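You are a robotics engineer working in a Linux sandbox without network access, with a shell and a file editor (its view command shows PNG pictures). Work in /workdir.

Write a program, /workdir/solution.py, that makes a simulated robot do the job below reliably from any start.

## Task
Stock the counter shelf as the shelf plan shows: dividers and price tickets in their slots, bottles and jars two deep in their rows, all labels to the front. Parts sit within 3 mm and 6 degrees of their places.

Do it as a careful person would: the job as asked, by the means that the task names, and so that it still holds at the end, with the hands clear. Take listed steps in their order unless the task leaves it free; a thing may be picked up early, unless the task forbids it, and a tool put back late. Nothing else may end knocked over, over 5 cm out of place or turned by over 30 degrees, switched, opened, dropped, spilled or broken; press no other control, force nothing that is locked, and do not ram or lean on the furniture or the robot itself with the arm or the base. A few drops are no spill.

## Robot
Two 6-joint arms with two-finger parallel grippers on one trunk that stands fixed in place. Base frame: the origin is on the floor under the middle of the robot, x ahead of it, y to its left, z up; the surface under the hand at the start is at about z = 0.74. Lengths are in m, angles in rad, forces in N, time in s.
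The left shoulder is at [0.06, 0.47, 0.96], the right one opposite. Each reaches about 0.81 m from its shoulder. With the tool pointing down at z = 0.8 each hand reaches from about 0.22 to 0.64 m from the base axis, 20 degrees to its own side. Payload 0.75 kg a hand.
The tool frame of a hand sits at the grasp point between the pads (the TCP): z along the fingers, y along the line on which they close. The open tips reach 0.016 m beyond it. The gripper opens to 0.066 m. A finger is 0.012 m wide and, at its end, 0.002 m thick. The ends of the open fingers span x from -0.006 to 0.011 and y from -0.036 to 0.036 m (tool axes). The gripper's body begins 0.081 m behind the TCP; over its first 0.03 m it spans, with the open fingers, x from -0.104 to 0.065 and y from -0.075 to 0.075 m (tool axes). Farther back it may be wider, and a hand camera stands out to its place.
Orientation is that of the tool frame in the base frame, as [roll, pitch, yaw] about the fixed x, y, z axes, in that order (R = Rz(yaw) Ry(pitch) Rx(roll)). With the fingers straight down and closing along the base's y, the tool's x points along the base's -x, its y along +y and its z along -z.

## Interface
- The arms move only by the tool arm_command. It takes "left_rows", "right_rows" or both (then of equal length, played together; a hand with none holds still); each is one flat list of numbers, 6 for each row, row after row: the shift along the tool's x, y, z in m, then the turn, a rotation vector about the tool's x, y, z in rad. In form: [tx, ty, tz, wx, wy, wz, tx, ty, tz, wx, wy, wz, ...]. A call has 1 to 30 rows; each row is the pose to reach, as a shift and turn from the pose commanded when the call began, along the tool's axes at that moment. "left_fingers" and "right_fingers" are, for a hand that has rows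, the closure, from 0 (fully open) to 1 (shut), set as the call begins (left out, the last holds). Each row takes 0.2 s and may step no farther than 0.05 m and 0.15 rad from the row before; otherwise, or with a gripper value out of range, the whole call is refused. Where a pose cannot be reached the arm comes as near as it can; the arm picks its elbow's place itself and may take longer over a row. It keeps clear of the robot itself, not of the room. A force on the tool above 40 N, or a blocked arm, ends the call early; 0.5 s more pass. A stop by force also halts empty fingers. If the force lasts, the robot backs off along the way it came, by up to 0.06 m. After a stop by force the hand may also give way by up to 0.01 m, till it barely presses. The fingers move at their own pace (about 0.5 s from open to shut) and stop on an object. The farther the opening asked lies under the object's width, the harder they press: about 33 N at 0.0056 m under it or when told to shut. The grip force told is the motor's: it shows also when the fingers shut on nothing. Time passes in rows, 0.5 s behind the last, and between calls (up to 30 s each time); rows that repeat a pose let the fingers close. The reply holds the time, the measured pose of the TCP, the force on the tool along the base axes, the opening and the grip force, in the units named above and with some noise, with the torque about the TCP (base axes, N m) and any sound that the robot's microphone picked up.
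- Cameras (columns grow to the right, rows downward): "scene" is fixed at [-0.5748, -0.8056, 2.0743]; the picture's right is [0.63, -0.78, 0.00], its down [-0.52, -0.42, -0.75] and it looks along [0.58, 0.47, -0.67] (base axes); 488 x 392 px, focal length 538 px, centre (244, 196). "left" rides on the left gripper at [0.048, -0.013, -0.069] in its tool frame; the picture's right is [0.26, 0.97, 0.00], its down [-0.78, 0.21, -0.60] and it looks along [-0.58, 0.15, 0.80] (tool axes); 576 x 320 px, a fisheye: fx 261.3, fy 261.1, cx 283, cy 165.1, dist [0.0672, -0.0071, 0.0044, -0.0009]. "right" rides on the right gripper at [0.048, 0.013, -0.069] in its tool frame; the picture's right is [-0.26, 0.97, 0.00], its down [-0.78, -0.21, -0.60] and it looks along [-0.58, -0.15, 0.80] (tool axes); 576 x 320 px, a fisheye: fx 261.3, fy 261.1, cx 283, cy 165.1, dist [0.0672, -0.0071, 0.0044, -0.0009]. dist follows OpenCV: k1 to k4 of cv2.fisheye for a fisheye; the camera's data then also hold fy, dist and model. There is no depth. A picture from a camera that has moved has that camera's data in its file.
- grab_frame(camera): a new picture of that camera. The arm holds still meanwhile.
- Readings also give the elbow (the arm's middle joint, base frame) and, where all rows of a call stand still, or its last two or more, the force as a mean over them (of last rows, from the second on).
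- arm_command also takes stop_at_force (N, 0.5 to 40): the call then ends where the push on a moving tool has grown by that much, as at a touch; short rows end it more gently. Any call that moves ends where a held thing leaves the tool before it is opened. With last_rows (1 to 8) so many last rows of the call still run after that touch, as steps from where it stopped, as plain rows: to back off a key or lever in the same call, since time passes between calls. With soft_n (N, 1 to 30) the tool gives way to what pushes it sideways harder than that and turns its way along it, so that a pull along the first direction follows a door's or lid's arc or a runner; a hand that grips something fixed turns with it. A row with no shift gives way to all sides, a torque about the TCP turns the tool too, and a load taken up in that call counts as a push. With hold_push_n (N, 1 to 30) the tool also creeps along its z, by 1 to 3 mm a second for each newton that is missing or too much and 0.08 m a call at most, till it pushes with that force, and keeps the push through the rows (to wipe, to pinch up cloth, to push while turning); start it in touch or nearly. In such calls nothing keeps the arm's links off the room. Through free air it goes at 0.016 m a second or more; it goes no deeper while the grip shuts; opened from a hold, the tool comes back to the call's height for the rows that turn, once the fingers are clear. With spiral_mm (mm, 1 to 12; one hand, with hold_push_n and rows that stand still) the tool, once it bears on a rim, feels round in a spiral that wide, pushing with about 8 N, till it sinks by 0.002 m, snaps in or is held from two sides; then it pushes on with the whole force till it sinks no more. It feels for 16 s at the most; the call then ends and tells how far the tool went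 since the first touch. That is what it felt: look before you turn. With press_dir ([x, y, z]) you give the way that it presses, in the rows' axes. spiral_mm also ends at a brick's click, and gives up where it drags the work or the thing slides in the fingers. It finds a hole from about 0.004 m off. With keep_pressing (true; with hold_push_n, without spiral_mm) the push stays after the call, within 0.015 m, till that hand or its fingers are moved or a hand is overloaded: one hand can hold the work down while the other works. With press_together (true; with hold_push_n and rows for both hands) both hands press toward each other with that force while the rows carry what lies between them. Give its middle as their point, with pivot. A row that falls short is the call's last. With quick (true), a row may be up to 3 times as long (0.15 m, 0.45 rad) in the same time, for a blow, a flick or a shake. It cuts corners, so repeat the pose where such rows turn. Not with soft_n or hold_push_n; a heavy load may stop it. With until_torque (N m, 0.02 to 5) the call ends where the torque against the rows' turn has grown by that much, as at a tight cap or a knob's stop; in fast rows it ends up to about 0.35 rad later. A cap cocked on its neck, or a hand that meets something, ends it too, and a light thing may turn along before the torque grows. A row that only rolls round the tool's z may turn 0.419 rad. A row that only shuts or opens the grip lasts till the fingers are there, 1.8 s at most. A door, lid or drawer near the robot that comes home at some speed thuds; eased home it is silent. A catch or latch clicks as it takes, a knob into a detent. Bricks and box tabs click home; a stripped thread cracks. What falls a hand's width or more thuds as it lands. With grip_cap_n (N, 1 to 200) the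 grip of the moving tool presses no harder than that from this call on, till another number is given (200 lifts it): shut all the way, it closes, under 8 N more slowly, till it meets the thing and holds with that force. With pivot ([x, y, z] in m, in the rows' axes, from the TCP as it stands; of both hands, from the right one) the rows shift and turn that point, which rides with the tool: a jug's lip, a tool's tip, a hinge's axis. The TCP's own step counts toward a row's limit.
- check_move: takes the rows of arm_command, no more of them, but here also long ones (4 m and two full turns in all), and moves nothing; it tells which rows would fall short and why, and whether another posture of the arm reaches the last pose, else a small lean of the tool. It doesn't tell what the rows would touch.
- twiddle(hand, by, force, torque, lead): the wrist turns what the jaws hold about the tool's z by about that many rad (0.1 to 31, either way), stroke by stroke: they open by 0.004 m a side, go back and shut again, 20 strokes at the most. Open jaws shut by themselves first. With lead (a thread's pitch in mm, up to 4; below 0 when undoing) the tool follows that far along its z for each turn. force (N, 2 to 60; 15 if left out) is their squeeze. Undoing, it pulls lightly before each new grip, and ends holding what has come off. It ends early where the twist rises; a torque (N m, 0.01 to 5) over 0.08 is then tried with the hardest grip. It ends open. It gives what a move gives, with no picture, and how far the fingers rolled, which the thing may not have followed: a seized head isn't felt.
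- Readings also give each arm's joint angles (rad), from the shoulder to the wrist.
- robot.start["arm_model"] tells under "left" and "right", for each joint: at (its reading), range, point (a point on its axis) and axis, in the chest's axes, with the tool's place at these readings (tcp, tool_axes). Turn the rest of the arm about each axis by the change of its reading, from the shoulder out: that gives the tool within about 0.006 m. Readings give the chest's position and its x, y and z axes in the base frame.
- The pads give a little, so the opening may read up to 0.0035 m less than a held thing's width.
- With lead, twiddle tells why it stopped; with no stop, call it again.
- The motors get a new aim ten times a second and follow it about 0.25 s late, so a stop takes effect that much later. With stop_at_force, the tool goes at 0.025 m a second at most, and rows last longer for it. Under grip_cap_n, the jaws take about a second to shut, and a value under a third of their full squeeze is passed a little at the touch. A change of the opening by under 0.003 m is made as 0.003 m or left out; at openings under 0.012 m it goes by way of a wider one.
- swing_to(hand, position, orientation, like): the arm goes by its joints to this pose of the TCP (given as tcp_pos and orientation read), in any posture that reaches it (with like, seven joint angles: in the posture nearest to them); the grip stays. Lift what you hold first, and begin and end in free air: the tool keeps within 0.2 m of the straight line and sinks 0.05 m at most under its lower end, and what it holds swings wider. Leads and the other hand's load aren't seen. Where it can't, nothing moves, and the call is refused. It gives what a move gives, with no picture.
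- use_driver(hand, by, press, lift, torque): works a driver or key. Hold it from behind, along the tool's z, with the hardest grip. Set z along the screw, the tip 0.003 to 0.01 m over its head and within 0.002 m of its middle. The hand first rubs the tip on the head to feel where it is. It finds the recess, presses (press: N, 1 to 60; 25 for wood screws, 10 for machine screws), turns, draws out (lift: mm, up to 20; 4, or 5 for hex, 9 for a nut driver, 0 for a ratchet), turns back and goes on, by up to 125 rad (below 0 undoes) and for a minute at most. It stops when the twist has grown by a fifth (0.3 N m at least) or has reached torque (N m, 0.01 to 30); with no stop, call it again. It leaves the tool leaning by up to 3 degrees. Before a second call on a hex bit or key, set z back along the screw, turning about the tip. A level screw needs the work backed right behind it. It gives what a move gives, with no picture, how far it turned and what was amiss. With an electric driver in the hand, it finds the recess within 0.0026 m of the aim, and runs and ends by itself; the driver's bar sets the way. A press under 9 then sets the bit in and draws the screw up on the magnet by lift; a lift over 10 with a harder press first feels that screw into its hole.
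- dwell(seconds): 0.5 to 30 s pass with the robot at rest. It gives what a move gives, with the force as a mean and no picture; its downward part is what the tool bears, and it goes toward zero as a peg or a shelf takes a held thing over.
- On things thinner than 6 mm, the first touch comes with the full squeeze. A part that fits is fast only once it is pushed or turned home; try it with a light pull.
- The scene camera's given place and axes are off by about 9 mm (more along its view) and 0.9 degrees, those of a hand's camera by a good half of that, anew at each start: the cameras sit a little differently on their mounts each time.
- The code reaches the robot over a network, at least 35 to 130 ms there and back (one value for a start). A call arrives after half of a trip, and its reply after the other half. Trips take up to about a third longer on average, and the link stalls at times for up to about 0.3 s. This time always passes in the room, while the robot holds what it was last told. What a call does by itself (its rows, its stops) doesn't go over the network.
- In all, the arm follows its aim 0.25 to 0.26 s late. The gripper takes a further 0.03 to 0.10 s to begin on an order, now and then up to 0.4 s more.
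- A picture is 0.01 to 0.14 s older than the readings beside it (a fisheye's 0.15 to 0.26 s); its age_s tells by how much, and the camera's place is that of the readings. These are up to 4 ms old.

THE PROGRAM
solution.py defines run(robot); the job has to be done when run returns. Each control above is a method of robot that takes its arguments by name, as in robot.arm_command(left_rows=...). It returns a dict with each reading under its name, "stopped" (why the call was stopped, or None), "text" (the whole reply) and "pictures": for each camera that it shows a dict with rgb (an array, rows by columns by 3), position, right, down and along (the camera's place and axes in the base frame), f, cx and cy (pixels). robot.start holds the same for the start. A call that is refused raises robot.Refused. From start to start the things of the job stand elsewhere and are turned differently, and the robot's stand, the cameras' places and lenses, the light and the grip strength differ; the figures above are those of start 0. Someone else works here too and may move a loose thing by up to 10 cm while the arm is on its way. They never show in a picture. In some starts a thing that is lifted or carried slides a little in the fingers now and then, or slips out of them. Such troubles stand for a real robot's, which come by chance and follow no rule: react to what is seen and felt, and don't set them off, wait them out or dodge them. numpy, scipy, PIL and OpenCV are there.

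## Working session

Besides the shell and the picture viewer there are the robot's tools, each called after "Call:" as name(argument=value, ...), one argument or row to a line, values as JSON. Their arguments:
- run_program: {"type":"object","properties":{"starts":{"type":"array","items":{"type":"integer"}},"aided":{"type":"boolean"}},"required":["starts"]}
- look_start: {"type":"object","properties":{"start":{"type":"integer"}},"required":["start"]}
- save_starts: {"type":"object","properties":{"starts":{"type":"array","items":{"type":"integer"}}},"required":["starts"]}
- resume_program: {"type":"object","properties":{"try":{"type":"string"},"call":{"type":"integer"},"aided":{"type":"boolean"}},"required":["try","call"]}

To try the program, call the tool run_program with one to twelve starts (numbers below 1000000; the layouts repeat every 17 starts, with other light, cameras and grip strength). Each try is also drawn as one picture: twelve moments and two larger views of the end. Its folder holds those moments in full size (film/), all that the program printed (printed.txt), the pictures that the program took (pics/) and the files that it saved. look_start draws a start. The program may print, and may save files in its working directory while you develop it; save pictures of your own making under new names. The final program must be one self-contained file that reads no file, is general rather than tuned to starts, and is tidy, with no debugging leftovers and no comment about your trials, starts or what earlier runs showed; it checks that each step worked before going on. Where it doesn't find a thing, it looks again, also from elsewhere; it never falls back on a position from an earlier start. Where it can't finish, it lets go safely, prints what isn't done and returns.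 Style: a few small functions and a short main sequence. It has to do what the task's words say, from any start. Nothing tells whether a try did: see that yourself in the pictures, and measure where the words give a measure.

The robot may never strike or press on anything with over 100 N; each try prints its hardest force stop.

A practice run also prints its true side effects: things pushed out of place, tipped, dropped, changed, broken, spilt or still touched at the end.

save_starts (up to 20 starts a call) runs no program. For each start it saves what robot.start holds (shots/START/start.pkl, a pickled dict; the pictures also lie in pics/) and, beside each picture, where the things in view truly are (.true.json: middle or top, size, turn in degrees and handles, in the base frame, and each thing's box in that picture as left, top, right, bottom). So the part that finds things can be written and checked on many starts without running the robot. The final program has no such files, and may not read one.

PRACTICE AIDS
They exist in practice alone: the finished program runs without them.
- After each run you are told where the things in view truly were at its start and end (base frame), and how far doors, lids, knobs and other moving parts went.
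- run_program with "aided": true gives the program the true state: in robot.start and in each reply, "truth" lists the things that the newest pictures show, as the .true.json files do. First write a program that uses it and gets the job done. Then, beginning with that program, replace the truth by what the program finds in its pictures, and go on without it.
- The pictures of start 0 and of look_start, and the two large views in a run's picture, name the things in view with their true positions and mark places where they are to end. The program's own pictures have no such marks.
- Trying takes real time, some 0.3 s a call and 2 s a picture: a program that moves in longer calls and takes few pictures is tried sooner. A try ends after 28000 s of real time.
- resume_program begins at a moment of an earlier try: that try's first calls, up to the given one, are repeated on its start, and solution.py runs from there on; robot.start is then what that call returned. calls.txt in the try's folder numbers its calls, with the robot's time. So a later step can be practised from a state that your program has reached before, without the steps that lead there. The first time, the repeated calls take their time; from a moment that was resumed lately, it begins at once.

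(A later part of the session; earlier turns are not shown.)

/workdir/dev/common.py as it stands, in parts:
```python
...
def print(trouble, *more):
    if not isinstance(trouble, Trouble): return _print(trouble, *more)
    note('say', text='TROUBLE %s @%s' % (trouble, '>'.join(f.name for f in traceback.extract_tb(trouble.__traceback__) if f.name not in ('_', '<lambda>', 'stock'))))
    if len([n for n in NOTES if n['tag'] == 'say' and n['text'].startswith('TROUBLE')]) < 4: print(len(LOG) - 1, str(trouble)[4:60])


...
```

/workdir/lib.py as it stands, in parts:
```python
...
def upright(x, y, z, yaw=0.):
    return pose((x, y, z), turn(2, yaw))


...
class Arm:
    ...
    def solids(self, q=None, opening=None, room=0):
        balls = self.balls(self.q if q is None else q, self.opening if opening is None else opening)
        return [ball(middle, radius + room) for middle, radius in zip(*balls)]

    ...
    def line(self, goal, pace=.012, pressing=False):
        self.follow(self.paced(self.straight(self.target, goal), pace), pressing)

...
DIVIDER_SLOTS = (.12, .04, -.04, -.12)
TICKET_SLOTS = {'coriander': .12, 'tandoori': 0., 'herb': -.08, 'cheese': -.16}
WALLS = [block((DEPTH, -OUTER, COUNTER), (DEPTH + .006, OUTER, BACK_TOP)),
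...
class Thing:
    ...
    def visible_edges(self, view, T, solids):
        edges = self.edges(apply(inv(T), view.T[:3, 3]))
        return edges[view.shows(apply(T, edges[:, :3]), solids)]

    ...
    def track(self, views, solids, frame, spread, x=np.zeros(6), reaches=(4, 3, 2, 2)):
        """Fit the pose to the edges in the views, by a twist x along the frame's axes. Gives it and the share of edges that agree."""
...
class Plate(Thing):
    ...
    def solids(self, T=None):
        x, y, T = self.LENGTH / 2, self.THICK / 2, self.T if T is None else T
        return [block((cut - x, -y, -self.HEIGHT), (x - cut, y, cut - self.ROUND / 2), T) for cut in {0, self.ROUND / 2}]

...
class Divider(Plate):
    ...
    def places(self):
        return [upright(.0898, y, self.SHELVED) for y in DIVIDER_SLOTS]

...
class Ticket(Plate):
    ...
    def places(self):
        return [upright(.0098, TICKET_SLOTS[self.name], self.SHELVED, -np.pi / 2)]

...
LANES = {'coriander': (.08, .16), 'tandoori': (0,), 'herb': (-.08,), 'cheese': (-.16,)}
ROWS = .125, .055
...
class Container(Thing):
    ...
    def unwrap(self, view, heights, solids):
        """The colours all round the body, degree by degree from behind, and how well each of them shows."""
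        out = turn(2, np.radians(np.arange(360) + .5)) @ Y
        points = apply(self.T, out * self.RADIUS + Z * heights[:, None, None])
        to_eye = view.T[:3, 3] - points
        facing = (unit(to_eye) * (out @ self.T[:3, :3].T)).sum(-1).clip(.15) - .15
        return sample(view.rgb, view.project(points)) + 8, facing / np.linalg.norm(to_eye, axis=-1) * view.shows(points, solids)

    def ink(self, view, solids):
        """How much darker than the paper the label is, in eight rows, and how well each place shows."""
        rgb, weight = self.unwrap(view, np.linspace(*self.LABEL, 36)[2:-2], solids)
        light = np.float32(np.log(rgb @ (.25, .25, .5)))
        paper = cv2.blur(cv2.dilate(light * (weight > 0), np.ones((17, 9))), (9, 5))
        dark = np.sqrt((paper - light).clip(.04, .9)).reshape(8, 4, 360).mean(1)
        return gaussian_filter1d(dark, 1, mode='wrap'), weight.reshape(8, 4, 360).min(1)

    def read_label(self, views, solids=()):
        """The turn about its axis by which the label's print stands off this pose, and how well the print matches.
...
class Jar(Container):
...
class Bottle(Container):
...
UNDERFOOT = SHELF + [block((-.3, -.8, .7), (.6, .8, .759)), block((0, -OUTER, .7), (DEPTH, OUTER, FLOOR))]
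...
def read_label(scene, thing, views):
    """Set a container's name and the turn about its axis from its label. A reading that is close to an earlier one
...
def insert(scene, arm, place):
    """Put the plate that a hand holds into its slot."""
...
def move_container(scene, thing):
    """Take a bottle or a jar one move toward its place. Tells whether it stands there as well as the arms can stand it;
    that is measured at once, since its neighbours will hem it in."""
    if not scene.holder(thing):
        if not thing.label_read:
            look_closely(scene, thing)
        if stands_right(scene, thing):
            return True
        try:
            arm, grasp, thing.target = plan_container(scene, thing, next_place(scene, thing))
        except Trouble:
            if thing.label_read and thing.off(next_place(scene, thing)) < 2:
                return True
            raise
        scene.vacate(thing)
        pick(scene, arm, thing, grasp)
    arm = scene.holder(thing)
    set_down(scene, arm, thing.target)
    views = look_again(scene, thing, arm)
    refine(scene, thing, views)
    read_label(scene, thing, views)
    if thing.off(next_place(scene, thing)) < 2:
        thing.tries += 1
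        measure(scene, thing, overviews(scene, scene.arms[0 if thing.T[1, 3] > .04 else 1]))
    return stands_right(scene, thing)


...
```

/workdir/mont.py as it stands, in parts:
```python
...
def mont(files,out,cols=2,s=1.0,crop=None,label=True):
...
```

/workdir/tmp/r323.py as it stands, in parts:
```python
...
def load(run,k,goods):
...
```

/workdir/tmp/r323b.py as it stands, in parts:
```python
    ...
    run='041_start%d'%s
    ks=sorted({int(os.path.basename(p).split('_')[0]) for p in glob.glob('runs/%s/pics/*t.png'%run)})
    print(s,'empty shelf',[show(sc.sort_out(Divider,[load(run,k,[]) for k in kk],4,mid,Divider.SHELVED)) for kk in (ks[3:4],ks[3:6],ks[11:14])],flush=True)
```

View /workdir/tmp/a.png

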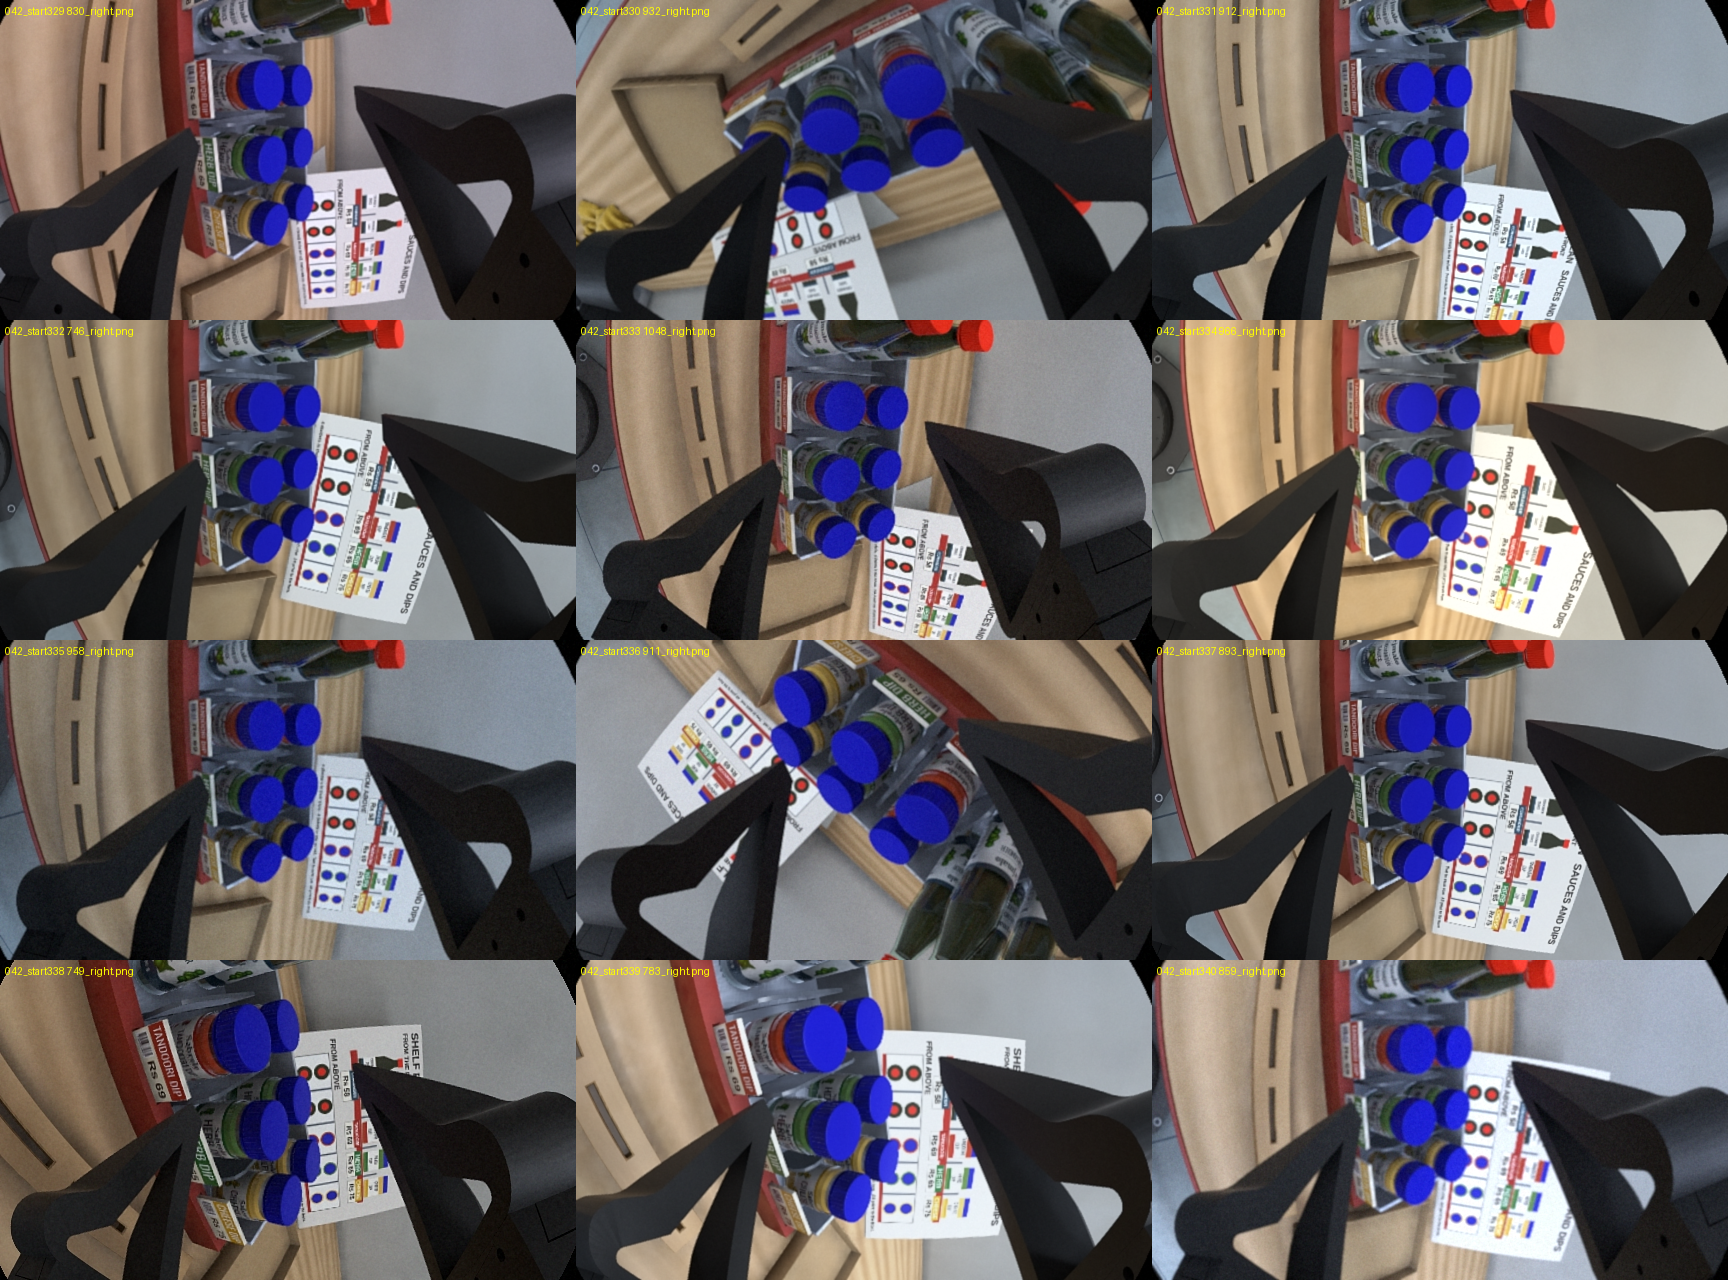

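```bash
cd /workdir && export OMP_NUM_THREADS=1 OPENBLAS_NUM_THREADS=1 && cat > tmp/m9.py <<'E'
import sys; sys.path.insert(0,'tmp')
from r323 import *
def world():
    things=[Jar(upright(x,LANES[n][0],Jar.SHELVED,-np.pi/2),n) for n in('tandoori','herb','cheese') for x in ROWS]
    others=[Bottle(upright(x,y,Bottle.SHELVED),'coriander') for x in ROWS for y in LANES['coriander']]
    others+=[Divider(p) for p in Divider(None).places()]+[Ticket(Ticket(None,n).places()[0],n) for n in TICKET_SLOTS]
    return things,(lambda but=None:[s for t in things+others if t is not but for s in t.solids()])
def keys(run,n): return sorted(int(os.path.basename(p).split('_')[0]) for p in glob.glob('runs/%s/pics/*t.png'%run))[-n:]
things,goods=world()
if sys.argv[1]=='pos':
    run='042_start333'; true={0:(0,-1),2:(0,1),3:(0,0),4:(1,-1)}; rel=[]
    for k in keys(run,16):
        v=load(run,k,goods()); d={}
        for i,t in enumerate(things):
            sol=UNDERFOOT+goods(t)
            if len(t.visible_edges(v,t.T,sol))>30:
                T,sh=t.track([v],sol,t.T,(.005,.005,1e-4,1e-4,1e-4,1e-4),reaches=(6,4,3,2))
                if sh>.6: d[i]=(T-t.T)[:2,3]*1000
        refs=[d[i]-true[i] for i in true if i in d]
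        if 1 in d and refs: rel.append(d[1]-np.mean(refs,0)); print(k,'raw',d[1].round(1),'against',len(refs),'neighbours',rel[-1].round(1))
    print('median',np.median(rel,0).round(1))
else:
    from mont import mont
    ims=[]
    for run in '042_start330','042_start336','042_start335':
        t=things[5]; sol=UNDERFOOT+goods(t); out=[]
        for k in keys(run,60):
            v=load(run,k,goods()); T,sh=t.track([v],sol,t.T,t.AS_SEEN,reaches=(6,4,3,2))
            if sh>.5 and len(t.visible_edges(v,t.T,sol))>30:
                u=Jar(T,'cheese'); ink,w=u.ink(v,sol); a,sc=u.read_label([v],sol)
                out.append((w[:,140:220].sum(),k,(w>0).sum(),np.degrees(a),sc,u,v))
        out.sort(key=lambda x:-x[0]); print(run,[(k,int(n),round(a),round(float(sc),2)) for _,k,n,a,sc,u,v in out[:8]])
        for _,k,n,a,sc,u,v in out[:3]:
            rgb,w=u.unwrap(v,np.linspace(-.030,-.078,102),sol); im=np.uint8((rgb*(w>0)[...,None]*1.4).clip(0,255))[:,90:270,::-1]
            im=cv2.resize(np.ascontiguousarray(im),None,fx=2.5,fy=2.5,interpolation=cv2.INTER_CUBIC); cv2.line(im,(225,0),(225,25),(0,0,255),1); cv2.line(im,(225,230),(225,255),(0,0,255),1)
            cv2.putText(im,'%s %d'%(run[-3:],k),(3,14),0,.5,(0,255,255),1); ims.append(im)
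    mont(ims,'tmp/a.png',3,1)
E
python3 tmp/m9.py pos & timeout 550 python3 tmp/m9.py lab; wait
```

```text
1019 raw [ 0.5 -4. ] against 2 neighbours [1.9 1.4]
1025 raw [0.2 2.5] against 3 neighbours [0.5 0.4]
1027 raw [-0.3  1.8] against 4 neighbours [0.3 0.4]
1032 raw [ 1.8 -0.9] against 3 neighbours [ 1.1 -0.2]
1034 raw [ 0.7 -1.6] against 4 neighbours [0.8 0.1]
1042 raw [1.7 2.6] against 4 neighbours [0.9 1. ]
1044 raw [0.2 2.7] against 3 neighbours [0.6 0.5]
1046 raw [0.3 1.2] against 4 neighbours [0.6 0.8]
median [0.7 0.5]
042_start330 [(932, 963, -127, 0.57), (914, 968, -124, 0.56), (926, 954, 0, 0.46), (917, 908, -2, 0.34), (919, 353, 148, 0.38), (875, 800, 28, 0.48), (909, 0, -180, 0.0), (912, 0, -180, 0.0)]
042_start336 [(815, 916, -126, 0.45), (817, 328, 15, 0.39), (762, 733, 10, 0.4), (764, 0, -180, 0.0), (795, 724, 19, 0.38), (797, 0, -180, 0.0), (857, 727, 1, 0.46), (859, 0, -180, 0.0)]
042_start335 [(904, 895, 0, 0.67), (852, 886, 0, 0.71), (939, 893, 0, 0.71), (949, 894, 0, 0.71), (842, 1044, 121, 0.31), (809, 1023, -17, 0.28), (958, 1026, -89, 0.34), (862, 1027, -3, 0.33)]
```

View /workdir/tmp/a.png

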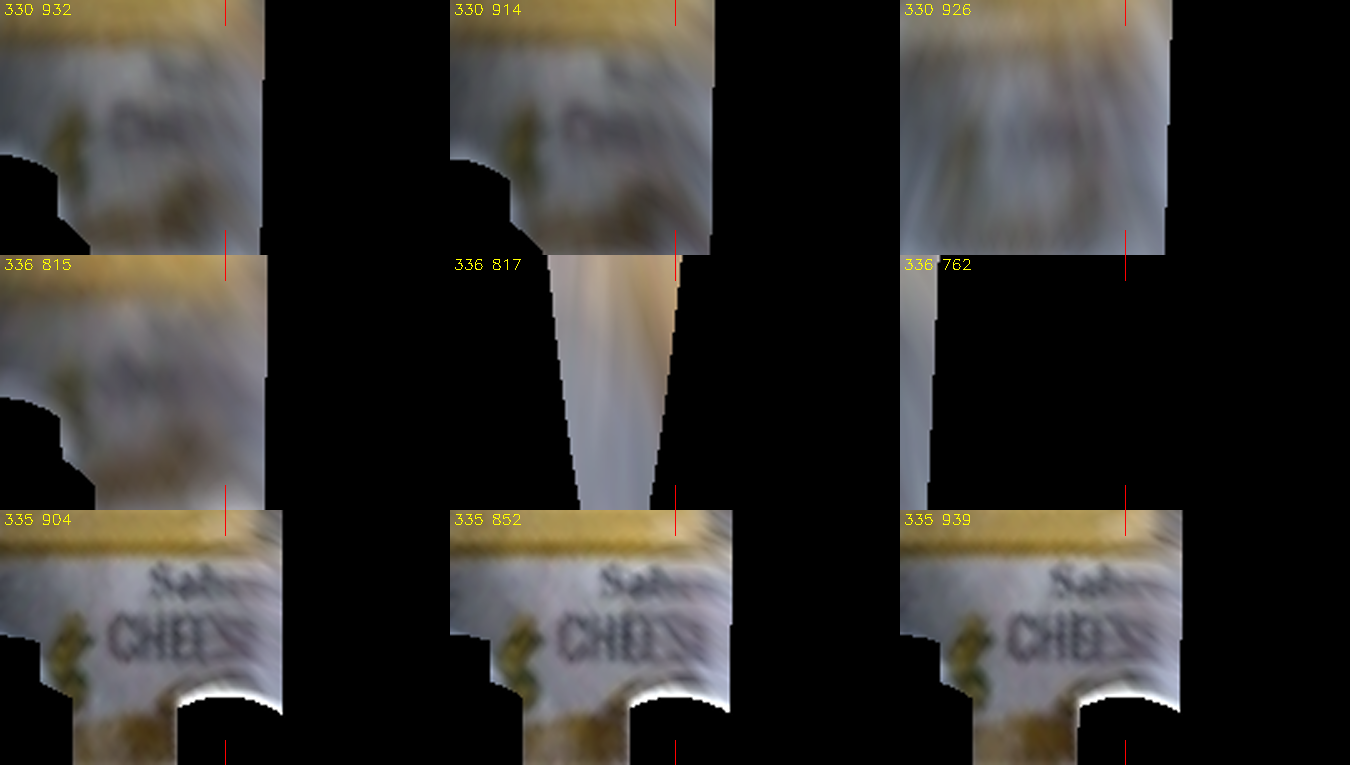

